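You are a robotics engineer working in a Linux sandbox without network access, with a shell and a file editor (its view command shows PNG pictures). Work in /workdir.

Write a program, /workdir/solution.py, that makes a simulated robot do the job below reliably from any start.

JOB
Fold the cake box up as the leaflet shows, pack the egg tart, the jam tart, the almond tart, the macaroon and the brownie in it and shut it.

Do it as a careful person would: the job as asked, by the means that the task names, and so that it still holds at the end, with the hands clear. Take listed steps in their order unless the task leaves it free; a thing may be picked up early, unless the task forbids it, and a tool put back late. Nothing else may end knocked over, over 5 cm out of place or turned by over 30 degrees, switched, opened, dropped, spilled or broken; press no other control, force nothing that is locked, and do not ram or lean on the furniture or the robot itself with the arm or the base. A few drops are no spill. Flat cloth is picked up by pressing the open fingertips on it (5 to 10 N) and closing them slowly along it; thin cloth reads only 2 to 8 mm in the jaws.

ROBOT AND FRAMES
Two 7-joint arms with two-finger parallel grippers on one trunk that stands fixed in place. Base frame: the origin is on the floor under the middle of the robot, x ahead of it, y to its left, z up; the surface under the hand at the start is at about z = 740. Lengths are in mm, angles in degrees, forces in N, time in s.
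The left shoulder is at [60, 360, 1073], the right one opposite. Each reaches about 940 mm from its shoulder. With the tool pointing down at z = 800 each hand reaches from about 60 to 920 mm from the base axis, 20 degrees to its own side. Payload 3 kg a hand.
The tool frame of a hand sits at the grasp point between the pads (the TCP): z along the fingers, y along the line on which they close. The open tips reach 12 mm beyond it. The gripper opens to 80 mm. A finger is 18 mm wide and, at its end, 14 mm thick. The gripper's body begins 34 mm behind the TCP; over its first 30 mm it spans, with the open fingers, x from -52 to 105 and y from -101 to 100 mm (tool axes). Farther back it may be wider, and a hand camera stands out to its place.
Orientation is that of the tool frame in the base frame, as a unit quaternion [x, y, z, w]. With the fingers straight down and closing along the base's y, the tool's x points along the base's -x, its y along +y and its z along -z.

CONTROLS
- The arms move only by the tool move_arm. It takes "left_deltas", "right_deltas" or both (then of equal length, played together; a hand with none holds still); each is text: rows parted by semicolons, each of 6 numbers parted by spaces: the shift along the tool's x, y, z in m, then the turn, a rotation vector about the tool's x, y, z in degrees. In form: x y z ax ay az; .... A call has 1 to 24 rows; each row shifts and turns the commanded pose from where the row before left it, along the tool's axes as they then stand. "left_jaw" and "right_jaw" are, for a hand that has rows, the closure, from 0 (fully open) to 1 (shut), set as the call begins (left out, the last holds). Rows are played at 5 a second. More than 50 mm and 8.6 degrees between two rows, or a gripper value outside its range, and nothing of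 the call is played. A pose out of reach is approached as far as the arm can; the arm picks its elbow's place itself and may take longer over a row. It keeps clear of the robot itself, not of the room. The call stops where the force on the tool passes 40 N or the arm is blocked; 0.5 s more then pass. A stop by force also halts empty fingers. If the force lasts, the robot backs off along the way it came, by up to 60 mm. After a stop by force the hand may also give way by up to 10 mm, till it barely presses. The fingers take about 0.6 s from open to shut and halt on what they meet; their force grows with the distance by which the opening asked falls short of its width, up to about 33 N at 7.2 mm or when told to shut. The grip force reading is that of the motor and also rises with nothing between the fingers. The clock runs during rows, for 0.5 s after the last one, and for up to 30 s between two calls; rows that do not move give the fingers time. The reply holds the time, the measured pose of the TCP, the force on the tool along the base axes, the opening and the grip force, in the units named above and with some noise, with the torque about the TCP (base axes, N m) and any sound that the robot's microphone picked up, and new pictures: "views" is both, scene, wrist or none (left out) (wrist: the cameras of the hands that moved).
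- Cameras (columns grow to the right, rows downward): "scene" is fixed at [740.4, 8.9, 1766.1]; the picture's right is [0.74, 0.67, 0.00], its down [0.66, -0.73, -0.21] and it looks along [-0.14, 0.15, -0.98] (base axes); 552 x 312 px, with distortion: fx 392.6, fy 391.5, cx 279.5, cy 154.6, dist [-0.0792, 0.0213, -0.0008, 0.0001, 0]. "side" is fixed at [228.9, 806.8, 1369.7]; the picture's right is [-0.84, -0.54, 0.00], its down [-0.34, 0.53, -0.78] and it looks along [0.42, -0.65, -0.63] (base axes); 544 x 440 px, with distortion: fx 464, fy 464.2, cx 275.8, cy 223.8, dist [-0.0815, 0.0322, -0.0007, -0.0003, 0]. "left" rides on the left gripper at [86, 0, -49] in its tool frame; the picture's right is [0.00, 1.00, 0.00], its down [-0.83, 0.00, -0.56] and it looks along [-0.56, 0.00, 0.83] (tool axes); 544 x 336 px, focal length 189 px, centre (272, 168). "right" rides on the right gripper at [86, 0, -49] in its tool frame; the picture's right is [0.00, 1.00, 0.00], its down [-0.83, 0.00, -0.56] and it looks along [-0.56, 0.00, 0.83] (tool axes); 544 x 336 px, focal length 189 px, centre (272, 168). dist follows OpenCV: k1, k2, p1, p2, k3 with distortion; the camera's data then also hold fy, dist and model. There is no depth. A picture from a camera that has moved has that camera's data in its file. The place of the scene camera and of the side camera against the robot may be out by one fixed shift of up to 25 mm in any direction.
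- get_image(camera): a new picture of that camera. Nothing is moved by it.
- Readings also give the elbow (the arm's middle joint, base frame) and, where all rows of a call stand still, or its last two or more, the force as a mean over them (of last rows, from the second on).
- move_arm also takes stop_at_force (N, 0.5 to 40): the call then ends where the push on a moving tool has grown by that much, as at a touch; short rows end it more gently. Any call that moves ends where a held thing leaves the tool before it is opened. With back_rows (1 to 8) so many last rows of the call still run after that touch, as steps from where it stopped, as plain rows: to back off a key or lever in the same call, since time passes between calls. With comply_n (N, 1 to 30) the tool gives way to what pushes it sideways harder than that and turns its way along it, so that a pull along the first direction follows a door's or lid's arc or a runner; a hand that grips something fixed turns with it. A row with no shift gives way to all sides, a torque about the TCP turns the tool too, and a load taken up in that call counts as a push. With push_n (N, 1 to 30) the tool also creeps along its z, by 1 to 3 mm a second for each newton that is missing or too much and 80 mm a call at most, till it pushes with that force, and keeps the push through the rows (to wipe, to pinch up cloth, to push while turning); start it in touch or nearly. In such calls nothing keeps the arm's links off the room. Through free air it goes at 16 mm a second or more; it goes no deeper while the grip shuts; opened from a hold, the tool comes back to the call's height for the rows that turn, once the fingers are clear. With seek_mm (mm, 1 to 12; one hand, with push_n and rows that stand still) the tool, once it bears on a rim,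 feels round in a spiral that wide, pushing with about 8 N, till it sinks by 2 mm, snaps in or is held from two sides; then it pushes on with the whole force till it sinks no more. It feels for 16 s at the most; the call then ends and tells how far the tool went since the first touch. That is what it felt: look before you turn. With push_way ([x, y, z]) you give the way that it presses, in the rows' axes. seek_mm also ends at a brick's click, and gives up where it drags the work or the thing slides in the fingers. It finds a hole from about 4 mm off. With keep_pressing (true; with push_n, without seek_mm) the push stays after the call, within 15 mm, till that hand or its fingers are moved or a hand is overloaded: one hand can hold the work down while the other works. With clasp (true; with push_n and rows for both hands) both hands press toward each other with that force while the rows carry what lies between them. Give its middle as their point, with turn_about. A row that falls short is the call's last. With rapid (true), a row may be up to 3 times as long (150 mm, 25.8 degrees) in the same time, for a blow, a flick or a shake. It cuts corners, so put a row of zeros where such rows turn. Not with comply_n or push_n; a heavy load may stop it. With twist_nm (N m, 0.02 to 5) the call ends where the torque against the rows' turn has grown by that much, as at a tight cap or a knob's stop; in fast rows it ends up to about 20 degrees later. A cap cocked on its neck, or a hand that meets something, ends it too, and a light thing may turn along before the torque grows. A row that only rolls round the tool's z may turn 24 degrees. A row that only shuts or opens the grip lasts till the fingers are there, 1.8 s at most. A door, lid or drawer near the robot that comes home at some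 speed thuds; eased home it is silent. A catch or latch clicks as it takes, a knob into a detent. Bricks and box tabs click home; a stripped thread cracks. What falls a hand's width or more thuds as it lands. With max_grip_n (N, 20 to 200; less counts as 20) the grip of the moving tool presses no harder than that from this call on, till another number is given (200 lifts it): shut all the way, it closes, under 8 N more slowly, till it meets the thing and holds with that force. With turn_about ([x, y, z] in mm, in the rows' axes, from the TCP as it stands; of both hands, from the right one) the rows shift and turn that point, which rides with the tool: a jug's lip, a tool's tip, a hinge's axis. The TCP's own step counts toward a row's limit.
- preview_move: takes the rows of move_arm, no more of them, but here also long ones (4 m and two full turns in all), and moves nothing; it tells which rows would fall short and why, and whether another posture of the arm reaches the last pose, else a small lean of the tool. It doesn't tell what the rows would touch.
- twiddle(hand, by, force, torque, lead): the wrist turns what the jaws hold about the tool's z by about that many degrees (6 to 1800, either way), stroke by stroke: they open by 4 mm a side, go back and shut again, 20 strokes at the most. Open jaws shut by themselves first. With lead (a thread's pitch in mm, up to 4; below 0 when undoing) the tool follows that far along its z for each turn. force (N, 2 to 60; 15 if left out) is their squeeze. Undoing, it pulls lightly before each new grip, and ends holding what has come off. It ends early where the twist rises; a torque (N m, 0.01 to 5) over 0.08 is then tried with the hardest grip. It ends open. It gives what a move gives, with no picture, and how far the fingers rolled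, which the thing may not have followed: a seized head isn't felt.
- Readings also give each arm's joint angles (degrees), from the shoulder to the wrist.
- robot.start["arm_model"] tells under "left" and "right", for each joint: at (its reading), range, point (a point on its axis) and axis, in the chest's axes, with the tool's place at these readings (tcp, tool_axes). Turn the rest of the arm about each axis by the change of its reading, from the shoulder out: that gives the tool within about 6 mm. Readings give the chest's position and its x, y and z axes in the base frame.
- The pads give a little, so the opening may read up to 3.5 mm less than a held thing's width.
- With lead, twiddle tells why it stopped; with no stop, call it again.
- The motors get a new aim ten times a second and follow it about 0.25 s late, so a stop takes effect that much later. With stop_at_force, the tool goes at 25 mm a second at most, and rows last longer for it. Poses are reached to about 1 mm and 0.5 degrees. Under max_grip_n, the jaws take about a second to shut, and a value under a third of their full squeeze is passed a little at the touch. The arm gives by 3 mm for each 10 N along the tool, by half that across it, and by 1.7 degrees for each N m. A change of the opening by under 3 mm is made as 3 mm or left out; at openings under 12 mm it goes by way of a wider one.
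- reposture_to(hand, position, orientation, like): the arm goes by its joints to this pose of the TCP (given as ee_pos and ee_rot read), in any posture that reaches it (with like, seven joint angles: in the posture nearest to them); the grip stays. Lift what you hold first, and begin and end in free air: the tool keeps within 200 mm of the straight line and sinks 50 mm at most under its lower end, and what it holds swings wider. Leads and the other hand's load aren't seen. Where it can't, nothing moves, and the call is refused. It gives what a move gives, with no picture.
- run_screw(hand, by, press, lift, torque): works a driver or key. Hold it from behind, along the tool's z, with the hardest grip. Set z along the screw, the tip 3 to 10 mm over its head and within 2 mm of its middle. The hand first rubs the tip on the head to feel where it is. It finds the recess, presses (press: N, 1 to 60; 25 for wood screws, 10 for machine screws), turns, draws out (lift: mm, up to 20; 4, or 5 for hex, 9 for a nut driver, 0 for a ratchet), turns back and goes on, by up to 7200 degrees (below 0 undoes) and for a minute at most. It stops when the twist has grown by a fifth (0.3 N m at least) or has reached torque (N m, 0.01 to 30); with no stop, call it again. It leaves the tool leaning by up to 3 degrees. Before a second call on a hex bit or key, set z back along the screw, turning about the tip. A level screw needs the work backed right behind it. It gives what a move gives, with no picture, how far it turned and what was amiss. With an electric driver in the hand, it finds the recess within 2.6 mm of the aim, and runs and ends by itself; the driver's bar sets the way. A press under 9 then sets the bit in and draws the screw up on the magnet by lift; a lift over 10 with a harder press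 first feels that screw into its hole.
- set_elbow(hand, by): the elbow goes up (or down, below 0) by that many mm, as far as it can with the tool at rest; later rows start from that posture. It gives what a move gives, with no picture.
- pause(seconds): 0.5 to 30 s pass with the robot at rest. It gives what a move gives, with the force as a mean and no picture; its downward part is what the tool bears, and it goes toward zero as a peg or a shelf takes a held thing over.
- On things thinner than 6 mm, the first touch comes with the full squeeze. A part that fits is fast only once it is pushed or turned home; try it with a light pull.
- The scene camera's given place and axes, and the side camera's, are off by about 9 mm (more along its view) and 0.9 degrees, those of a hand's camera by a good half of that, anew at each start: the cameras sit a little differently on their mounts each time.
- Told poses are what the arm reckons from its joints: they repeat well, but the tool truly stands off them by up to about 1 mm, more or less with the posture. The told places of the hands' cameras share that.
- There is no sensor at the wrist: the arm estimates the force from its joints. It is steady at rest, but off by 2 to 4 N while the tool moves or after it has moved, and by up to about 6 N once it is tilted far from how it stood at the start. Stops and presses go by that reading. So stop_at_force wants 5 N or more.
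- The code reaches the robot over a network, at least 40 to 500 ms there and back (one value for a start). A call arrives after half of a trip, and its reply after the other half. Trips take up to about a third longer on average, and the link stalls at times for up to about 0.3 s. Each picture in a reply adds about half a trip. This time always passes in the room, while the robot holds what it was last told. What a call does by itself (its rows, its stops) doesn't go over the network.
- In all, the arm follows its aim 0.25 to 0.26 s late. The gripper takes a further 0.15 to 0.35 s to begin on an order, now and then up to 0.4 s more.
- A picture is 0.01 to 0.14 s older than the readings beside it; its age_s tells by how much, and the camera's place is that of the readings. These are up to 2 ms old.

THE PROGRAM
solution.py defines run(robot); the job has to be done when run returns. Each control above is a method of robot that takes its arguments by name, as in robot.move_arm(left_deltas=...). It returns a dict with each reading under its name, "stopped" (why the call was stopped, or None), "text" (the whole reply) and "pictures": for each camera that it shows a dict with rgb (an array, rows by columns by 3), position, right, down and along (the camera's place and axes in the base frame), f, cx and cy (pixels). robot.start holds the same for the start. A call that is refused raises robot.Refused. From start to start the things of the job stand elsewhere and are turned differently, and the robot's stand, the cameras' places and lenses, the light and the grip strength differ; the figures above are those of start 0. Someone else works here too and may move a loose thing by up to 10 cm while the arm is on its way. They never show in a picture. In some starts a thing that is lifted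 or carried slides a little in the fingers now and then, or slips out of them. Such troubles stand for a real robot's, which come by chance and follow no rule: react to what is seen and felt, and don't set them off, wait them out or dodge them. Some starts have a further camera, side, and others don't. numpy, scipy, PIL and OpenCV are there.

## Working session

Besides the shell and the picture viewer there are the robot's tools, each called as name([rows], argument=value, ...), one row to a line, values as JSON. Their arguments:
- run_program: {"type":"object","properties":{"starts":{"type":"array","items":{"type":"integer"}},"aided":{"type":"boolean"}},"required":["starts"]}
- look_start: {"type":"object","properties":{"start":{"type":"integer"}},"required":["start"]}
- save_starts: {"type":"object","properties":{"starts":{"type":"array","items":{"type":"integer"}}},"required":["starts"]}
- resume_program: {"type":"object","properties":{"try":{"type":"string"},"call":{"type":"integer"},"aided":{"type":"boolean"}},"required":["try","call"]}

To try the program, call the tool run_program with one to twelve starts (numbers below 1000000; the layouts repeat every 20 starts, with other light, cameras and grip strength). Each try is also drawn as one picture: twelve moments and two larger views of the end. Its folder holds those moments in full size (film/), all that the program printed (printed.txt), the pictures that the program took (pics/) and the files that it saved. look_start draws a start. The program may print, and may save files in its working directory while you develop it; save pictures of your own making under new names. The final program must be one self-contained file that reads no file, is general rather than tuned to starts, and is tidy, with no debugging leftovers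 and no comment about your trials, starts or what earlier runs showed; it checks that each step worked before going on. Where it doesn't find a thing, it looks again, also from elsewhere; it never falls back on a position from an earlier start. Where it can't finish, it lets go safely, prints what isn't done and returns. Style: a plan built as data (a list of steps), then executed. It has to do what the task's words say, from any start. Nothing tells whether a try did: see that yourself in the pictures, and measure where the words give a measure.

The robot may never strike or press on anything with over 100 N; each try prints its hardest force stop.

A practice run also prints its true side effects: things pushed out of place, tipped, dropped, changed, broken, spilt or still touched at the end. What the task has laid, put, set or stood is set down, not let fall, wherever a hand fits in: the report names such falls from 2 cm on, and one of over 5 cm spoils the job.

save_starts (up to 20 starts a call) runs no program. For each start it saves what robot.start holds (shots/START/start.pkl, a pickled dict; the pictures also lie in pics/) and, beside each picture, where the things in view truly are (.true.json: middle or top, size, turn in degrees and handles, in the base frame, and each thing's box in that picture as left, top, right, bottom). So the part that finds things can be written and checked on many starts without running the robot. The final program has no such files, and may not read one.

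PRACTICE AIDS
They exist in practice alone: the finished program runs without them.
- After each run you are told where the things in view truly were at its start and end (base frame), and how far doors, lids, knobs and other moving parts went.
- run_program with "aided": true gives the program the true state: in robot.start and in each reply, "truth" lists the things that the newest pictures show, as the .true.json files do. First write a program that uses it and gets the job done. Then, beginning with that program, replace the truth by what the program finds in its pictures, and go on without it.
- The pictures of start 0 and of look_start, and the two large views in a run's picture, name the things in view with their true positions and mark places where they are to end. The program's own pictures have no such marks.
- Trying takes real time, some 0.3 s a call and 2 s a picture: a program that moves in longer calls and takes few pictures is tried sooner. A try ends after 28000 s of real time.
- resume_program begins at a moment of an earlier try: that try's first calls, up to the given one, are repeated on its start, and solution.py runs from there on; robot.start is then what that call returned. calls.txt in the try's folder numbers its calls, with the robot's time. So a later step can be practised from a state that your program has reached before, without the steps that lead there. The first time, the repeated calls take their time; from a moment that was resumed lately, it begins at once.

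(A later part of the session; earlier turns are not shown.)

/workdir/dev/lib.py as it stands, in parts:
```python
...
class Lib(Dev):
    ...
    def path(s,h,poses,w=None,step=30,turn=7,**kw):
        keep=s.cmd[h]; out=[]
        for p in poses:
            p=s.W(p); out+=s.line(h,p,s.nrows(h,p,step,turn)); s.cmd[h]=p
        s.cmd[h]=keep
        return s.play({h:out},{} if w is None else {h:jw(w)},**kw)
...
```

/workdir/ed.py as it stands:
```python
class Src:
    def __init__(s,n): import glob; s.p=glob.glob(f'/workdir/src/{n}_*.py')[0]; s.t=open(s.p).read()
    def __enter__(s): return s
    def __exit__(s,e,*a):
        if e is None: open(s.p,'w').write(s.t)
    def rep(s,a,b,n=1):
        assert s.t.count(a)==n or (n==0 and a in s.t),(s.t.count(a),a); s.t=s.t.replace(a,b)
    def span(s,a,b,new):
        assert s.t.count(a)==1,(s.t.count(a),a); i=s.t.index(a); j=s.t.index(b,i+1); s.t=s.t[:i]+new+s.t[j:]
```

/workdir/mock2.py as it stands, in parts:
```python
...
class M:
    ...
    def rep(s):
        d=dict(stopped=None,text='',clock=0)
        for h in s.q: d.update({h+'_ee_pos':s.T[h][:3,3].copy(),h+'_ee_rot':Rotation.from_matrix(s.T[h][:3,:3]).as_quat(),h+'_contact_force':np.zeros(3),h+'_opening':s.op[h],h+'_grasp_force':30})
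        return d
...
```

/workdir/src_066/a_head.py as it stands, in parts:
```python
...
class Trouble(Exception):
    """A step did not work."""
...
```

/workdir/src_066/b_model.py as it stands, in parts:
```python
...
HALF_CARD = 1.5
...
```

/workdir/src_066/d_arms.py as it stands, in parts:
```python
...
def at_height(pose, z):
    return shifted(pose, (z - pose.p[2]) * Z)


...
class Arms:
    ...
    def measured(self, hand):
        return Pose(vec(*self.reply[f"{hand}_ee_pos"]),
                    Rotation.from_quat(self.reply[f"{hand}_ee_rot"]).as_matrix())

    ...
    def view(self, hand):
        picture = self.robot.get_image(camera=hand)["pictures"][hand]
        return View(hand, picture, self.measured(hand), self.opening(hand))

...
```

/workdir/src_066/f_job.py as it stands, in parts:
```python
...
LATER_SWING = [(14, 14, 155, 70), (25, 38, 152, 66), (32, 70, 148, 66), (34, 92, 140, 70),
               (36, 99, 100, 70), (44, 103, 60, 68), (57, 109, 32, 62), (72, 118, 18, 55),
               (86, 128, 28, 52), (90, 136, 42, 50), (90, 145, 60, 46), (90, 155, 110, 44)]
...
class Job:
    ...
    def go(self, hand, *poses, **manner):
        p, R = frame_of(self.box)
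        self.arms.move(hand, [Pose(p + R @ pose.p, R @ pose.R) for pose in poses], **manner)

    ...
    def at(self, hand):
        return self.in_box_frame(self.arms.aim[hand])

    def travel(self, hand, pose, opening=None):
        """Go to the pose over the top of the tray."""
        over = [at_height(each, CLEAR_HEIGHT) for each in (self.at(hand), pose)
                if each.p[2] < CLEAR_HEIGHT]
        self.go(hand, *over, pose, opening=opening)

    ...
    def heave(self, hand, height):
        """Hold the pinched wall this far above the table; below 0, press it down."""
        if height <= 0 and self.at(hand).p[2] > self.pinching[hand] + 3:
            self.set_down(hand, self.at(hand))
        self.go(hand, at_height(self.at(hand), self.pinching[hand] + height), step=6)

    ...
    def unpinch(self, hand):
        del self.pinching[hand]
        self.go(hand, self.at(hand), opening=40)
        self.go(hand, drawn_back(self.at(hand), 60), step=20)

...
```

```bash
cd /workdir && for s in 0 1 3 7; do for h in r l; do echo "== $s $h"; grep -E "^STEP| $h travel:[0-9]+<park" runs/066_start$s/log.txt | sed 's/^STEP \([0-9]*\).*/S\1/; s/.* p\[\([^]]*\)\].*/\1/' | awk '/^S/{printf "%s ",$1;next}{printf "(%.0f,%.0f) ",$1,$3-190}'; echo; done; done; sed -n 290,295p runs/066_start1/calls.txt | cut -c1-700; grep -rh "the commanded pose" runs/0[0-5]*/printed.txt 2>/dev/null | sed 's/.*stopped in/stopped in/' | cut -c1-260 | sort | uniq -c | sort -rn | head -5
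```

```text
== 0 r
S0 (0,0) (-0,1) S1 (0,1) S2 (-1,1) S3 (-1,1) S4 (-0,1) (-0,1) S5 (-0,0) S6 (-0,1) S7 (-1,0) S8 (0,2) S9 (-1,2) S10 (-4,-4) (-0,2) S11 (-0,3) S12 (0,3) S13 S14 S15 S16 S17 (-0,4) S18 S19 S20 S21 S22 S23 (-2,-12) (0,-1) (-0,-1) 
== 0 l
S0 (-2,3) (1,0) S1 (0,0) S2 (-1,-1) S3 (-1,-0) S4 (1,-1) (-1,1) S5 (-1,-0) S6 S7 S8 (-0,0) S9 (-1,0) S10 S11 S12 S13 (2,-2) S14 S15 S16 S17 (0,0) (1,0) S18 S19 S20 S21 S22 S23 (-0,0) 
== 1 r
S0 (1,-0) (1,1) S1 (0,0) S2 (0,1) S3 (0,1) S4 (1,1) (1,1) S5 (1,0) S6 (1,1) S7 (1,2) S8 (1,2) S9 (1,3) S10 (-4,-4) (1,2) S11 (2,3) S12 (3,3) (3,3) S13 (-1,-6) S14 S15 S16 S17 (-1,-6) S18 S19 S20 S21 (-0,-0) S22 S23 (-2,-12) (0,-1) (0,-1) 
== 1 l
S0 (-2,2) (0,-1) S1 (1,0) S2 (-0,-1) S3 (-0,0) S4 (-1,-1) (-2,-0) S5 (-1,-0) S6 S7 S8 (0,0) S9 (-0,1) S10 S11 S12 S13 (1,-1) (-0,0) (-0,-0) S14 S15 S16 S17 (-0,0) (0,0) S18 S19 S20 S21 (0,-0) S22 S23 (-1,-0) 
== 3 r
S0 (0,0) (-0,0) S1 (-1,0) S2 (-1,1) S3 (-1,0) S4 (-1,1) (-2,0) S5 (-1,0) (-1,0) S6 (0,0) S7 (-0,-0) S8 (-0,0) S9 (-0,1) S10 (-4,-5) (0,1) S11 (0,1) S12 (-0,1) S13 S14 S15 S16 S17 (-1,2) S18 S19 S20 S21 S22 S23 (-2,-12) (0,-0) (-0,-0) 
== 3 l
S0 (-3,3) (0,-0) S1 (0,0) S2 (-1,-1) S3 (-0,-0) S4 (-0,-2) (-0,-0) S5 (-1,-0) (0,0) (-1,-1) S6 S7 S8 (-0,-0) S9 (-0,-1) S10 S11 S12 S13 (0,-0) S14 S15 S16 S17 (0,1) (0,-1) S18 S19 S20 S21 S22 S23 (-1,0) 
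== 7 r
S0 (-1,-0) (0,-0) S1 (-0,0) S2 (-1,0) S3 (0,0) S4 (-0,1) (-0,0) S5 (-0,1) (-0,1) S6 (-1,0) S7 (-1,0) S8 (0,1) S9 (-0,1) S10 (-4,-6) (0,2) S11 (1,2) S12 (1,3) S13 S14 S15 S16 S17 (0,3) S18 S19 (-0,1) S20 S21 (-1,-1) S22 S23 (-2,-12) (0,-1) (-0,-0) 
== 7 l
S0 (-3,2) (0,-0) S1 (0,0) S2 (-0,0) S3 (0,-1) S4 (-1,0) (1,1) S5 (-1,-1) (1,2) (0,0) S6 S7 S8 (-0,1) S9 (-0,-0) S10 S11 S12 S13 (0,-0) S14 S15 S16 S17 (-0,-0) (0,-1) S18 S19 (0,-1) S20 S21 (-1,-2) S22 S23 (0,0) 
290 564.4 s move_arm
291 567.0 s move_arm
292 567.5 s move_arm
293 569.5 s move_arm
294 572.1 s move_arm
295 572.9 s move_arm
     14 stopped in row 1 (right hand): the held thing left the tool; the commanded pose is now the
      6 stopped in row 4 (right hand): the held thing left the tool; the commanded pose is now the
      3 stopped in row 3 (right hand): the held thing left the tool; the commanded pose is now the
      1 stopped in row 9 (right hand): the force on the tool changed by as much as was asked; the commanded pose now lies on the row's line, as far along as the tool got
      1 stopped in row 7 (left hand): the force on the tool changed by as much as was asked; the commanded pose now lies on the row's line, as far along as the tool got
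```

```bash
cd /workdir && grep -hE " pinch:811" runs/066_start*/log.txt | grep -o " o[0-9]*/[0-9]*" | cut -d/ -f1 | sort | uniq -c; grep -hE " (slide|heave|set_down):" runs/06[36]_start*/log.txt | grep -o " o[0-9]*/[0-9]*" | cut -d/ -f1 | sort | uniq -c; cat src/b_model.py src/c_scene.py
```

```text
     88  o3
      5  o0
    318  o3

# ---------------------------------------------------------------- the box as hinged panels

HALF_CARD = 1.5


def mirrored(outline):
    flipped = [(-x, y) for x, y in outline]
    return flipped[1::-1] + flipped[:1:-1]


SIDE = [(86.5, 88.2), (86.5, -88.2), (134.5, -88.2), (134.5, 88.2)]
FRONT_EAR = [(132.5, -88.2), (90, -88.2), (90, -147.8), (122.5, -147.8), (132.5, -128)]
BACK_EAR = [(90, 88.2), (132.5, 88.2), (132.5, 123.5), (122.5, 143.4), (90, 143.4)]
WING = [(82.1, 306), (82.1, 146), (90, 147.5), (99.3, 154), (106.3, 162), (114.6, 175),
        (122.1, 190.5), (122.1, 290)]

# name: (parent, convex outline on the flat blank, counter-clockwise, beginning with the hinge)
PANELS = {
    "base": (None, [(-86.5, -91.6), (86.5, -91.6), (86.5, 91.7), (-86.5, 91.7)]),
    "left side": ("base", mirrored(SIDE)),
    "right side": ("base", SIDE),
    "left front ear": ("left side", mirrored(FRONT_EAR)),
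    "right front ear": ("right side", FRONT_EAR),
    "left back ear": ("left side", mirrored(BACK_EAR)),
    "right back ear": ("right side", BACK_EAR),
    "front wall": ("base", [(88, -91.6), (-88, -91.6), (-88, -139.5), (88, -139.5)]),
    "wall top": ("front wall", [(84, -139.5), (-84, -139.5), (-84, -146.3), (84, -146.3)]),
    "inner wall": ("wall top", [(83.6, -146.3), (-83.6, -146.3), (-80.8, -192.3), (80.8, -192.3)]),
    "back wall": ("base", [(-86.2, 91.7), (86.2, 91.7), (86.2, 139.7), (-86.2, 139.7)]),
    "lid": ("back wall", [(-82.1, 139.7), (82.1, 139.7), (82.1, 312), (-82.1, 312)]),
    "left lid wing": ("lid", mirrored(WING)),
    "right lid wing": ("lid", WING),
    "lid flap": ("lid", [(-77.7, 312), (77.7, 312), (65.9, 352.1), (-65.9, 352.1)]),
}
HINGES = list(PANELS)[1:]
SIDES = ["right side", "left side"]
EARS = ["left front ear", "right front ear", "right back ear", "left back ear"]
FRONT = ["front wall", "wall top", "inner wall"]
LID = ["back wall", "lid", "left lid wing", "right lid wing", "lid flap"]


class Panel:
    """A panel's outline as half-planes and as a row of sample points."""

    def __init__(self, name):
        self.parent, outline = PANELS[name]
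        corners = np.c_[np.array(outline, float), np.zeros(len(outline))]
        sides = np.roll(corners, -1, axis=0) - corners
        self.pivot, self.axis = corners[0], unit(sides[0])
        self.normals = unit(np.cross(sides, Z))
        self.offsets = np.sum(self.normals * corners, axis=1)
        counts = (np.linalg.norm(sides, axis=1) // 5).astype(int)
        index = np.repeat(np.arange(len(corners)), counts)
        share = np.concatenate([(np.arange(n) + 1) / (n + 1) for n in counts])
        self.points = corners[index] + share[:, None] * sides[index]
        self.outward = self.normals[index]
        self.cut = np.full(len(index), self.parent is not None) & (index > 0)
        for parent, other in PANELS.values():
            if parent == name:
                a, b = vec(*other[0], 0), vec(*other[1], 0)
                self.cut &= np.linalg.norm(np.cross(self.points - a, unit(b - a)), axis=1) > 0.5


MODEL = {name: Panel(name) for name in PANELS}


def frame_of(state):
    return Pose(vec(state["x"], state["y"], state["z"]), turn(Z, state["yaw"]))


def panel_frames(state):
    """For each panel, the pose that takes points of the flat blank to the base frame."""
    frame = frame_of(state)
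    frames = {"base": Pose(frame.p + HALF_CARD * Z, frame.R)}
    for name in HINGES:
        panel = MODEL[name]
        p, R = frames[panel.parent]
        fold = turn(panel.axis, state[name])
        frames[name] = Pose(p + R @ (panel.pivot - fold @ panel.pivot), R @ fold)
    return frames


def first_card(frames, eye, points, skip):
    """How far the sight line to each point runs before it meets card; the point lies at 1."""
    nearest = np.full(len(points), np.inf)
    for name, (p, R) in frames.items():
        if name != skip:
            start, way = (eye - p) @ R, (points - eye) @ R
            reach = -start[2] / np.where(np.abs(way[:, 2]) < 1e-9, 1e-9, way[:, 2])
            spot = start + reach[:, None] * way
            inside = np.all(spot @ MODEL[name].normals.T < MODEL[name].offsets + 1, axis=1)
            nearest = np.where(inside & (reach > 0), np.minimum(nearest, reach), nearest)
    return nearest


# ---------------------------------------------------------------- pictures

MOUNT = {hand: [f"{hand} camera {i}" for i in range(6)] for hand in ("left", "right")}


def lookup(image, pixels):
    flat = pixels.reshape(-1, 2).astype(np.float32)
    padded = np.resize(flat, (len(flat) // 1000 + 1, 1000, 2))
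    values = cv2.remap(image, padded, None, cv2.INTER_LINEAR, borderMode=cv2.BORDER_REPLICATE)
    values = values.reshape(-1, *image.shape[2:])[:len(flat)]
    return values.reshape(pixels.shape[:-1] + image.shape[2:])


class View:
    """A hand camera's picture. The state holds the correction of the camera's mount."""

    def __init__(self, hand, picture, tool, opening):
        self.hand, self.tool, self.opening = hand, tool, opening
        self.rgb = np.asarray(picture["rgb"], np.float32)
        self.pale = self.rgb @ np.float32([0, 0.25, 0.75]) + 12
        self.golden = np.maximum(self.rgb @ np.float32([0.7, 0.5, -0.9]), 0) + 25
        self.dark = 4000 / (self.rgb @ np.float32([0.6, 0.4, 0]) + 12)
        self.told = Pose(vec(*picture["position"]),
                         np.array([picture[k] for k in ("right", "down", "along")], float).T)
        self.focal, self.centre = picture["f"], vec(picture["cx"], picture["cy"]) - 0.5

    def camera(self, state):
        mount = vec(*(state[key] for key in MOUNT[self.hand]))
        return Pose(self.told.p + self.told.R @ mount[:3],
                    self.told.R @ cv2.Rodrigues(np.radians(mount[3:]))[0])

    def project(self, state, points):
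        p, R = self.camera(state)
        local = (points - p) @ R
        return local[..., :2] / np.maximum(local[..., 2:], 1) * self.focal + self.centre

    def shows(self, state, points):
        """Which points fall into the picture and are not behind the hand's own fingers."""
        u, v = np.moveaxis(self.project(state, points), -1, 0)
        rows, columns = self.pale.shape
        seen = (u > 5) & (u < columns - 6) & (v > 5) & (v < rows - 24)
        eye = (self.camera(state).p - self.tool.p) @ self.tool.R
        way = (points - self.tool.p) @ self.tool.R - eye
        for level in (-11, 11):
            reach = (level - eye[0]) / np.minimum(way[..., 0], -1e-6)
            aside = np.abs(eye[1] + reach * way[..., 1]) - self.opening / 2
            depth = eye[2] + reach * way[..., 2]
            seen &= ~((reach < 1) & (depth < 17) & (aside > -5) & (aside < 32))
        return seen


# A shape is a function of a state and a view. It gives the points at which an image of that view
# should fall along the normals; locate tells where these points lie for another state.
Edges = namedtuple("Edges", "image locate pixels normals")


def edges_in(state, view, image, locate, along, across):
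    points = locate(state)
    pixels = view.project(state, points)
    normals = unit(view.project(state, points + along) - pixels)[:, ::-1] * (1, -1)
    side = np.sum(normals * (view.project(state, points + across) - pixels), axis=1)
    return Edges(image, locate, pixels, normals * np.sign(side)[:, None])


def card(names, outline_only=False):
    """The shape of these panels: their outline against the table, and their brown cut edges."""
    def shape(state, view):
        frames, eye = panel_frames(state), view.camera(state).p
        flats, alongs, acrosses = {}, [], []
        for name in names:
            panel, (p, R) = MODEL[name], frames[name]
            face = np.repeat([1.0, -1.0], len(panel.points))[:, None]
            flat = np.tile(panel.points, (2, 1)) + face * HALF_CARD * Z
            points, outward = p + flat @ R.T, np.tile(panel.outward, (2, 1)) @ R.T
            along, sight = np.cross(R[:, 2], outward), unit(points - eye)
            facing = -np.sum(sight * face * R[:, 2], axis=1)
            cut_in_view = np.tile(panel.cut, 2) & (np.sum(sight * outward, axis=1) < -0.35)
            across = unit(np.cross(along, sight))
            darker = np.where(cut_in_view[:, None], -face * R[:, 2], outward)
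            across *= np.sign(np.sum(across * darker, axis=1))[:, None]
            probes = np.concatenate([points + k * across for k in (0, 2.5, 5, -3)])
            here, near, far, behind = first_card(frames, eye, probes, name).reshape(4, -1)
            keep = (facing > 0.12) & np.isinf(near) & np.isinf(far)
            if not outline_only:
                keep |= cut_in_view & ((facing > 0.08) | np.isfinite(behind))
            keep &= (here > 0.985) & view.shows(state, points)
            flats[name] = flat[keep]
            alongs.append(along[keep])
            acrosses.append(across[keep])

        def locate(trial):
            moved = panel_frames(trial)
            return np.vstack([moved[name].p + flats[name] @ moved[name].R.T for name in names])
        return edges_in(state, view, view.pale, locate, np.vstack(alongs), np.vstack(acrosses))
    return shape


def rigid_edges(state, view, image, points, outward):
    """The level edges of a rigid thing, given in its own frame."""
    p, R = frame_of(state)
    keep = view.shows(state, p + points @ R.T)

    def locate(trial):
        return frame_of(trial).p + points[keep] @ frame_of(trial).R.T
    across = outward[keep] @ R.T
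    return edges_in(state, view, image, locate, np.cross(Z, across), across)


def find_steps(edges, span):
    """Along each normal: the offset of the likeliest fall in the image, and its relative size."""
    offsets = np.arange(-span - 1.5, span + 1.51, 0.5)
    spots = edges.pixels[:, None] + offsets[None, :, None] * edges.normals[:, None]
    tangent = (edges.normals[:, ::-1] * (1, -1))[:, None]
    profile = sum(lookup(edges.image, spots + k * tangent) for k in np.linspace(-3.5, 3.5, 6))
    fall, level = profile[:, :-4] - profile[:, 4:], profile[:, :-4] + profile[:, 4:]
    offsets = offsets[2:-2]
    peak = (fall[:, 1:-1] >= fall[:, :-2]) & (fall[:, 1:-1] > fall[:, 2:])
    merit = (2 * fall / level)[:, 1:-1] * peak
    best = 1 + np.argmax(merit * np.exp(-0.5 * (offsets[1:-1] / span) ** 2), axis=1)
    rows = np.arange(len(spots))
    a, b, c = (fall[rows, best + k] for k in (-1, 0, 1))
    shift = np.clip(0.5 * (a - c) / np.minimum(a - 2 * b + c, -1e-6), -0.5, 0.5)
    return offsets[best] + 0.5 * shift, merit[rows, best - 1]


def search_place(state, view, shape, span, yaw_span):
    """Shift and turn the thing in the state to where its edges best match the picture."""
    edges = shape(state, view)
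    slope = np.dstack(np.gradient(cv2.GaussianBlur(np.log(edges.image), (0, 0), 3))[::-1])
    centre, best = frame_of(state).p, (-np.inf, 0, 0, 0)
    stride = 1 + len(edges.pixels) // 160
    points, normals = edges.locate(state)[::stride] - centre, edges.normals[::stride]
    grid = np.arange(-span, span + 1, 6.0)
    shifts = np.stack(np.meshgrid(grid, grid, [0.0]), axis=-1).reshape(-1, 1, 3)
    for yaw in np.arange(-yaw_span, yaw_span + 1, 2.5):
        moved = centre + points @ turn(Z, yaw).T + shifts
        turned = normals @ turn(Z, yaw)[:2, :2]
        fall = -np.sum(lookup(slope, view.project(state, moved)) * turned, axis=-1)
        merit = np.sum(np.clip(fall, -0.012, 0.035) * view.shows(state, moved), axis=1)
        best = max(best, (merit.max(), *shifts[merit.argmax(), 0, :2], yaw))
    for key, change in zip(("x", "y", "yaw"), best[1:]):
        state[key] += change


def search_values(state, views, shape, ranges, span=1.5):
    """Set these entries of the state to the values at which the shape best matches."""
    def merit(values):
        trial, total = {**state, **dict(zip(ranges, values))}, 0
        for view in views:
            offset, size = find_steps(shape(trial, view), span)
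            total += np.sum(np.minimum(size, 0.4) * np.exp(-(offset / span) ** 2) - 0.08)
        return total
    state.update(zip(ranges, max(product(*ranges.values()), key=merit)))


def fit(state, views, shape, free, spans=(8, 4, 2, 2)):
    """Refine the free entries of the state (name: expected error) on the shape's edges."""
    keys, spread = list(free), vec(*free.values())
    prior = vec(*(state[key] for key in keys))
    for span in spans:
        edges = [shape(state, view) for view in views]
        offset, size = np.hstack([find_steps(each, span) for each in edges])

        def misses(values):
            trial = {**state, **dict(zip(keys, values))}
            return np.hstack([np.sum((view.project(trial, e.locate(trial)) - e.pixels) * e.normals, 1)
                              for view, e in zip(views, edges)]) - offset

        values = vec(*(state[key] for key in keys))
        miss, trust = misses(values), np.clip((size - 0.04) / 0.12, 0, 1)
        jacobian = np.array([misses(values + d) - miss for d in 0.01 * np.eye(len(keys))]).T / 0.01
        step = np.zeros(len(keys))
        for scale in span * vec(1, 0.6, 0.4, 0.3, 0.25, 0.25):
            weight = trust / (1 + ((miss + jacobian @ step) / scale) ** 2) ** 2
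            step = -np.linalg.solve(jacobian.T * weight @ jacobian + np.diag(spread ** -2),
                                    jacobian.T * weight @ miss + (values - prior) / spread ** 2)
        state.update(zip(keys, values + step))


def agreement(state, views, shape, least=20):
    """The share of the shape's expected edge points that the pictures show."""
    offset, size = np.hstack([find_steps(shape(state, view), 2) for view in views])
    return np.sum((np.abs(offset) < 1.3) & (size > 0.06)) / max(len(size), least)


# ---------------------------------------------------------------- the table, the slots, the lid, the pastries

def table_edge(state, view):
    along = np.arange(-300.0, 301, 8)[:, None] * Y
    return rigid_edges(state, view, view.golden, along, np.tile(-X, (len(along), 1)))


def find_table_edge(state, views):
    """The base x of the table's near edge."""
    edge = {**state, "yaw": 0.0}
    ranges = {"x": np.arange(250, state["x"] - 60, 5.0), "yaw": (-4, -2, 0, 2, 4)}
    search_values(edge, views, table_edge, ranges, span=5)
    fit(edge, views, table_edge, {"x": 10, "yaw": 2})
    if agreement(edge, views, table_edge) < 0.6:
        raise Trouble("the table's edge is not to be seen")
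    return edge["x"]


def front_lies_flat(state, view):
    flat, front = {**state, **dict.fromkeys(FRONT, 0.0)}, card(FRONT, outline_only=True)
    fit(flat, [view], front, {"x": 2, "y": 2, "front wall": 4}, (5, 3, 2))
    return agreement(flat, [view], front) > 0.6


def slots_open(state, view):
    """Whether the view shows the base's two slots as dark bars, with no tabs in them."""
    p, R = frame_of(state)
    grid = np.stack(np.meshgrid(np.arange(36, 61, 3.0), np.arange(-90, -69, 1.0), [3.0]), axis=-1)
    profiles = [lookup(view.pale, view.project(state, p + grid * (side, 1, 1) @ R.T)).mean(axis=(1, 2))
                for side in (-1, 1)]
    return any(profile[:10].min() < 0.7 * profile[-4:].mean() for profile in profiles)


def lid_elevation(state, views):
    """The lid's angle at which its print looks alike in two views; 0 if it is not over the box."""
    flat = np.stack(np.meshgrid(np.arange(-66, 67, 1.5), np.arange(160, 300, 1.5), -HALF_CARD), -1)

    def match(elevation):
        p, R = panel_frames({**state, "back wall": 88, "lid": elevation - 88})["lid"]
        patches = [lookup(view.pale, view.project(state, p + flat[:, :, 0] @ R.T)) for view in views]
        details = [cv2.GaussianBlur(each, (0, 0), 1.2) - cv2.GaussianBlur(each, (0, 0), 5)
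                   for each in patches]
        return np.corrcoef([each.ravel() for each in details])[0, 1]
    best = max(np.arange(120.0, 186), key=match)
    return best if match(best) > 0.4 else 0.0


# A tint is log(red / green) and log(red / blue); a pastry has one at its middle and one around it.
# The sheen is how much its looks may change as it is turned in the light.
# The slot is its place in the box, with the heading of the hand's camera that leaves the fingers room.
Pastry = namedtuple("Pastry", "width height grip tints sheen slot")
PASTRIES = {
    "egg tart": Pastry(55, 21, 49.5, ((0.27, 1.25), (0.3, 1.3)), 0.6, (-42, 9, 160)),
    "jam tart": Pastry(55, 21, 49.5, ((1.2, 1.25), (1.15, 1.25)), 0.7, (41, 8, 203)),
    "almond tart": Pastry(55, 21, 49.5, ((0.14, 0.45), (0.42, 1.15)), 0.45, (0, 53, 270)),
    "macaroon": Pastry(45, 18, 43, ((0.17, 0.62), (0.18, 0.65)), 0.3, (-33, -46, 240)),
    "brownie": Pastry(42, 22, 39.5, ((0.27, 0.42), (0.27, 0.42)), 0.9, (33, -46, 270)),
}
BOARD = TABLE + 10
GRIP_HEIGHT = 22  # the TCP above the foot of a gripped pastry
CIRCLE = np.array([heading(angle) for angle in range(0, 360, 10)])


def outline(name):
    """The shape of a pastry whose foot is in the state: its rim, or the brownie's silhouette."""
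    width, height = PASTRIES[name][:2]

    def rim(state, view):
        return rigid_edges(state, view, view.golden, width / 2 * CIRCLE + height * Z, CIRCLE)

    def block(state, view):
        p, R = frame_of(state)
        outward = np.repeat(CIRCLE[::9], 9, axis=0)
        along = np.tile(np.linspace(-15, 15, 9), 4)[:, None] * np.cross(Z, outward)
        far_side = outward @ R.T @ (view.camera(state).p - p) < width / 2
        points = (width / 2 - 1) * outward + along + np.outer(np.where(far_side, height - 1, 1), Z)
        return rigid_edges(state, view, view.dark, points, outward)
    return block if name == "brownie" else rim


def ring(state, view, image, centres, radius):
    return lookup(image, view.project(state, centres[:, None] + radius * CIRCLE[::2]))


def colour_match(state, view, name, feet):
    """How well the colours above each foot point suit the pastry, from 0 to 1.

    Glare can make one tart look like another, so the other tarts' colours count by half.
    """
    width, height = PASTRIES[name][:2]
    logs, tops = np.log(view.rgb + 10), feet + height * Z
    rings = [ring(state, view, logs[..., :1] - logs[..., 1:], tops, share * width)
             for share in (0.15, 0.35)]

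    def suits(tints):
        misses = [(seen - tint) / (0.12 + 0.25 * tint[0], 0.2 + 0.2 * tint[1])
                  for seen, tint in zip(rings, tints)]
        return np.sqrt(np.exp(-0.5 * np.sum(np.square(misses), axis=-1)).mean(axis=-1).prod(axis=0))
    match = np.max([suits(each.tints) * (1 if other == name else 0.5)
                    for other, each in PASTRIES.items() if each.width == width], axis=0)
    if name == "brownie":
        darkness = np.median(ring(state, view, view.dark, tops, 0.25 * width), axis=1)
        match *= np.clip(np.log(darkness / np.median(view.dark)) / 0.3 - 0.4, 0, 1)
    return match


def likeness(state, view, name, feet):
    """The colour match, weighed by how well a thing of that size stands out all round."""
    width, height = PASTRIES[name][:2]
    image, shares, level = ((view.dark, (0.4, 0.9), height / 2) if name == "brownie"
                            else (view.golden, (0.45, 0.48, 0.6), height))
    *inside, outside = (ring(state, view, image, feet + level * Z, share * width) for share in shares)
    contrast = np.log(np.max(inside, axis=0) / outside)
    contrast = np.clip(np.percentile(contrast, 25, axis=1) / 0.2, 0, 1)
    return contrast * colour_match(state, view, name, feet)


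def between_fingers(state, view, name):
    """The log colours that the view shows where the top of the gripped pastry would be."""
    width, height = PASTRIES[name][:2]
    disc = np.linspace(0.1, 0.47, 7)[:, None, None] * width * CIRCLE
    top = view.tool.p + (height - GRIP_HEIGHT) * Z + disc.reshape(-1, 3) @ view.tool.R.T
    return np.log(lookup(cv2.GaussianBlur(view.rgb, (0, 0), 1.5), view.project(state, top)) + 15)


def difference(before, after):
    """How unlike two sets of log colours are, allowing for a change of exposure."""
    change = after - before
    change -= np.clip(np.median(change), -0.25, 0.25)
    return np.median(np.linalg.norm(change, axis=1))


def candidates(state, view, name, around, span):
    """The likeliest places of the pastry within span of the point around, as scores and states."""
    grid = np.arange(-span, span + 1, 3.0)
    feet = around + np.stack(np.meshgrid(grid, grid, [0.0]), axis=-1).reshape(-1, 3)
    feet = feet[view.shows(state, feet + 20 * Z)]
    merit, shape, found = likeness(state, view, name, feet), outline(name), []
    while len(found) < 4 and np.max(merit, initial=0) > 0.2:
        foot = feet[merit.argmax()]
        pastry = {**state, "x": foot[0], "y": foot[1], "z": foot[2], "yaw": 0.0}
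        if name == "brownie":
            near = np.arange(-9, 10, 4.5)
            search_values(pastry, [view], shape, {"x": foot[0] + near, "y": foot[1] + near,
                                                  "yaw": np.arange(0, 90, 11.25)}, span=4)
        fit(pastry, [view], shape, {"x": 8, "y": 8, "z": 1, "yaw": 10}, (6, 4, 3, 2))
        suits = likeness(state, view, name, frame_of(pastry).p[None])[0]
        found.append((suits * agreement(pastry, [view], shape) ** 2, pastry))
        merit[np.linalg.norm(feet - foot, axis=1) < 25] = 0
    return found


def find_pastries(state, view, names, around, span, taken=()):
    """Those of the named pastries that the view shows, as states; no two share a place."""
    options = [[(0.17, None), *candidates(state, view, name, around, span)] for name in names]
    for choice in sorted(product(*options), key=lambda each: -np.prod([score for score, _ in each])):
        found = {name: pastry for name, (_, pastry) in zip(names, choice) if pastry}
        feet = [vec(pastry["x"], pastry["y"], pastry["z"]) for pastry in found.values()]
        if all(np.linalg.norm(a - b) > 46 for a, b in (*combinations(feet, 2), *product(feet, taken))):
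            return found
```

```bash
cd /workdir && sed -n 460,492p src/f_job.py
```

```text
        for first, last in ((90, 185), (185, 205), (205, 225)):
            self.go("right", *(under_panel(-1, top + 0.2 * (angle - 90) * X, angle, 36,
                                           np.interp(angle, (90, 220), (50, 35)))
                               for angle in np.arange(first, last + 1, 5)))
            if self.arms.push("right") > 15:
                break
        self.go("right", *(under_panel(-1, top + 22 * X, angle, 40, 45)
                           for angle in np.linspace(last - 15, 100, 8)))
        self.go("right", shifted(self.at("right"), vec(0, -70, 30)), step=15)
        self.park("right")
        self.unpinch("left")
        view = self.look_at_front()
        if front_lies_flat(self.box, view):
            raise Trouble("the front wall is not up")

    def look_at_front(self):
        """The front's white panels are hard to tell apart, but the slots show if it is locked."""
        self.locked = False
        self.box.update(SPRUNG)
        view = self.look(unsure=FRONT + EARS[:2])
        if not slots_open(self.box, view):
            self.locked = True
            self.box.update(LOCKED)
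        return view

    def move_to_pastries(self):
        place = self.place(PACK_GAP)
        self.park("right", 235 + self.box["y"] - place[1])
        self.pinch("left", -1, 35)
        self.slide("left", *place)
        self.unpinch("left")
        self.look_at_front()
        self.check_place(place)
```

```bash
cd /workdir && cat > tmp/e.py <<'EOF'
import sys; sys.path.insert(0,'/workdir')
from ed import Src
with Src('f') as s:
    s.rep('''            self.travel(hand, place)

    def pressed''','''            self.travel(hand, place)
        self.arms.rest(hand)

    def pressed''')
    s.rep('''        self.go(hand, grip, grip, grip, grip, opening=0)

''','''        self.go(hand, grip, grip, grip, grip, opening=0)
        self.check_pinch(hand)

    def check_pinch(self, hand):
        if self.arms.opening(hand) < HALF_CARD:
            del self.pinching[hand]
            raise Trouble("the wall is not in the fingers")

''')
    s.rep('''        self.go(hand, at_height(self.at(hand), self.pinching[hand] + height), step=6)
''','''        self.go(hand, at_height(self.at(hand), self.pinching[hand] + height), step=6)
        self.check_pinch(hand)
''')
    s.rep('''        self.go(hand, at_height(grip, self.pinching[hand]), step=5, swivel=2, touch=14)
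''','''        self.check_pinch(hand)
        self.go(hand, at_height(grip, self.pinching[hand]), step=5, swivel=2, touch=14)
''')
    s.rep('''            self.arms.aim[hand] = self.arms.measured(hand)
            for move in''','''            for move in''')
    s.rep('''        if hand in self.pinching:
            with suppress(Trouble):
                self.heave(hand, 0)
            self.unpinch(hand)
''','''        if hand in self.pinching:
            with suppress(Trouble):
                self.heave(hand, 0)
        if hand in self.pinching:
            self.unpinch(hand)
''')
    s.rep('''        view = self.arms.view(hand)
        self.arms.aim[hand] = self.arms.measured(hand)
        return view
''','''        self.arms.rest(hand)
        return self.arms.view(hand)
''')
    s.rep('''BENDS[name].low - 5:''','''BENDS[name].low - 9:''')
with Src('d') as s:
    s.rep('''    def opening(self, hand):''','''    def rest(self, hand):
        """The hand stands still in free air, so it is where it was told to be."""
        self.aim[hand] = self.measured(hand)

    def opening(self, hand):''')
EOF
python3 tmp/e.py && grep -n "def view" -A4 src/d_arms.py; grep -n "opening" mock2.py | head
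```

```text
83:    def view(self, hand):
84-        picture = self.robot.get_image(camera=hand)["pictures"][hand]
85-        return View(hand, picture, self.measured(hand), self.opening(hand))
86-
87-    def move(self, hand, poses, opening=None, step=35, swivel=7, touch=None):
14:        for h in s.q: d.update({h+'_ee_pos':s.T[h][:3,3].copy(),h+'_ee_rot':Rotation.from_matrix(s.T[h][:3,:3]).as_quat(),h+'_contact_force':np.zeros(3),h+'_opening':s.op[h],h+'_grasp_force':30})
```

```bash
cd /workdir && cat mock2.py | sed -n 1,60p
```

```text
"""dry run of the final-style program with ideal vision: python3 mock2.py layouts..."""
import sys,glob,numpy as np
import kin
from tools import load,truth
exec(''.join(open(f).read() for f in sorted(glob.glob('/workdir/src/[a-g]_*.py'))))
EDGE=dict(zip(range(20),[391,441,341,391,441,441,391,494,391,494,494,494,341,341,391,391,441,391,494,391]))
class M:
    class Refused(Exception): pass
    def __init__(s,st):
        s.q={h:np.array(st[h+'_joint angles'],float) for h in('left','right')}; s.T={h:kin.frames(h,s.q[h])[-1] for h in s.q}; s.op={'left':80,'right':80}
        s.n=0; s.t=0; s.start=s.rep(); s.bad={}; s.step=''
    def rep(s):
        d=dict(stopped=None,text='',clock=0)
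        for h in s.q: d.update({h+'_ee_pos':s.T[h][:3,3].copy(),h+'_ee_rot':Rotation.from_matrix(s.T[h][:3,:3]).as_quat(),h+'_contact_force':np.zeros(3),h+'_opening':s.op[h],h+'_grasp_force':30})
        return d
    def move_arm(s,**k):
        s.n+=1; h='left' if 'left_deltas' in k else 'right'; r=np.array([[float(v) for v in r.split()] for r in k[h+'_deltas'].split(';')]); s.t+=len(r)*.2+.85
        if h+'_jaw' in k: s.op[h]=80*(1-k[h+'_jaw'])
        worst=(999,); err=0; lim=(99,0); fl=(99,''); o='left' if h=='right' else 'right'; Co=None
        for i in range(len(r)):
            assert np.linalg.norm(r[i,:3])<=.05 and np.linalg.norm(r[i,3:])<=8.6,r[i]
            D=np.eye(4); D[:3,3]=r[i,:3]*1000; D[:3,:3]=Rotation.from_rotvec(r[i,3:],degrees=True).as_matrix(); s.T[h]=s.T[h]@D
            s.q[h],e,a=kin.ik(h,s.q[h],s.T[h][:3,3],s.T[h][:3,:3]); 
            if max(e,a)>1.5:
                best=min((kin.reach(h,s.T[h][:3,3],s.T[h][:3,:3],np.array(kin.AM[h]['at'])+np.array([-.5*d,0,d,0,0,0,t]),8) for d in(0,-40,40) for t in(0,60)),key=lambda r:max(r[1:]))
                if max(best[1:])<max(e,a): s.bad.setdefault((s.step,h[0],'reposture',''),''); s.q[h],e,a=best
            err=max(err,e,a); m=np.minimum(s.q[h]-kin.LO,kin.HI-s.q[h]); lim=min(lim,(round(m.min()),m.argmin()+1))
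            if i%5==4 or i==len(r)-1 and len(r)>2:
                C=kin.cloud(h,s.q[h],s.op[h]); fl=min(fl,kin.floor(C))
                if np.linalg.norm(s.T[h][:3,3]-s.T[o][:3,3])<450: Co=Co or kin.cloud(o,s.q[o],s.op[o]); worst=min(worst,kin.clearance(C,Co))
        f=sys._getframe(1); lines=[]
        while f: 
            if f.f_code.co_filename=='<string>' and f.f_code.co_name not in('move','go','travel'): lines.append(f'{f.f_code.co_name}:{f.f_lineno}')
            f=f.f_back
        for bad,txt in((worst[0]<25,f'clear{worst}'),(err>1.5,f'err{err:.0f}'),(lim[0]<5,f'lim{lim[0]}j{lim[1]}'),(fl[0]<6,f'floor{fl}')):
            if bad: s.bad.setdefault((s.step,h[0],lines[0],txt[:3]),txt)
        return s.rep()
def dry(n):
    st=load(n); T=truth(n); m=M(st); job=Job(m); job.arms.clicks=2; b=T['cake box']; G=globals()
    feet={k:vec(*T[k]['centre'][:2],BOARD) for k in PASTRIES}
    Arms.view=lambda s,h:type('V',(),dict(tool=s.measured(h)))
    Job.find_blank=lambda s:s.box.update(x=b['centre'][0],y=b['centre'][1],yaw=b['yaw'])
    G['fit']=G['search_place']=lambda *a,**k:None; G['agreement']=lambda *a,**k:1; G['slots_open']=lambda *a:'lock' not in m.full; G['find_table_edge']=lambda *a:EDGE[n]
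    G['find_pastry']=lambda st,v,name,*a:{**st,**dict(zip('xyz',job.pastries.get(name,feet[name]))),'yaw':T[name]['yaw']}
    G['find_pastries']=lambda st,v,names,*a:{k:find_pastry(st,v,k) for k in names}
    Job.spot=lambda s,name,*a:find_pastry(s.box,0,name); G['between_fingers']=G['difference']=lambda *a:0; G['front_lies_flat']=lambda *a:False
    def sv(box,views,shape,ranges,*a):
        for h in ranges:
            if h in BENDS: box[h]=(76 if 'left' in h else 58) if 'side' in h and h+' upright' not in m.full and box[h]!=85 else BENDS[h].wanted
            elif h=='front wall': box[h]=90 if 'lock' in m.full else 52
            elif h=='inner wall': box[h]=98 if box['wall top']>80 else 20
    G['search_values']=sv; G['lid_elevation']=lambda *a:180
    for s in PLAN:
        m.step=s.what[:22]; m.full=s.what; t=m.t; s.action(job)
        if 0: print(s.what,round(m.t-t))
    print('layout',n,'edge',EDGE[n],'pmax',job.board_side,m.n,'calls',round(m.t),'s')
    agg={}
    for k,v in m.bad.items():
        if k[3] not in('flo',): agg.setdefault(k[0],[]).append(f'{k[1]} {k[2]} {v}'.replace("'","").replace(', ',','))
    for k,v in agg.items(): print('   ',k,'|','; '.join(v[:4]))
```

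```bash
cd /workdir && sed -i "s/    Arms.view=lambda s,h:type/    Job.check_pinch=lambda *a:None; Arms.view=lambda s,h:type/" mock2.py && python3 mock2.py 9 2>&1 | tail -4 && ./build
```

```text
layout 9 edge 494 pmax -33.0 447 calls 900 s
    fold up the front wall | r raise_front:1180 clear(24,l5,l6)
```

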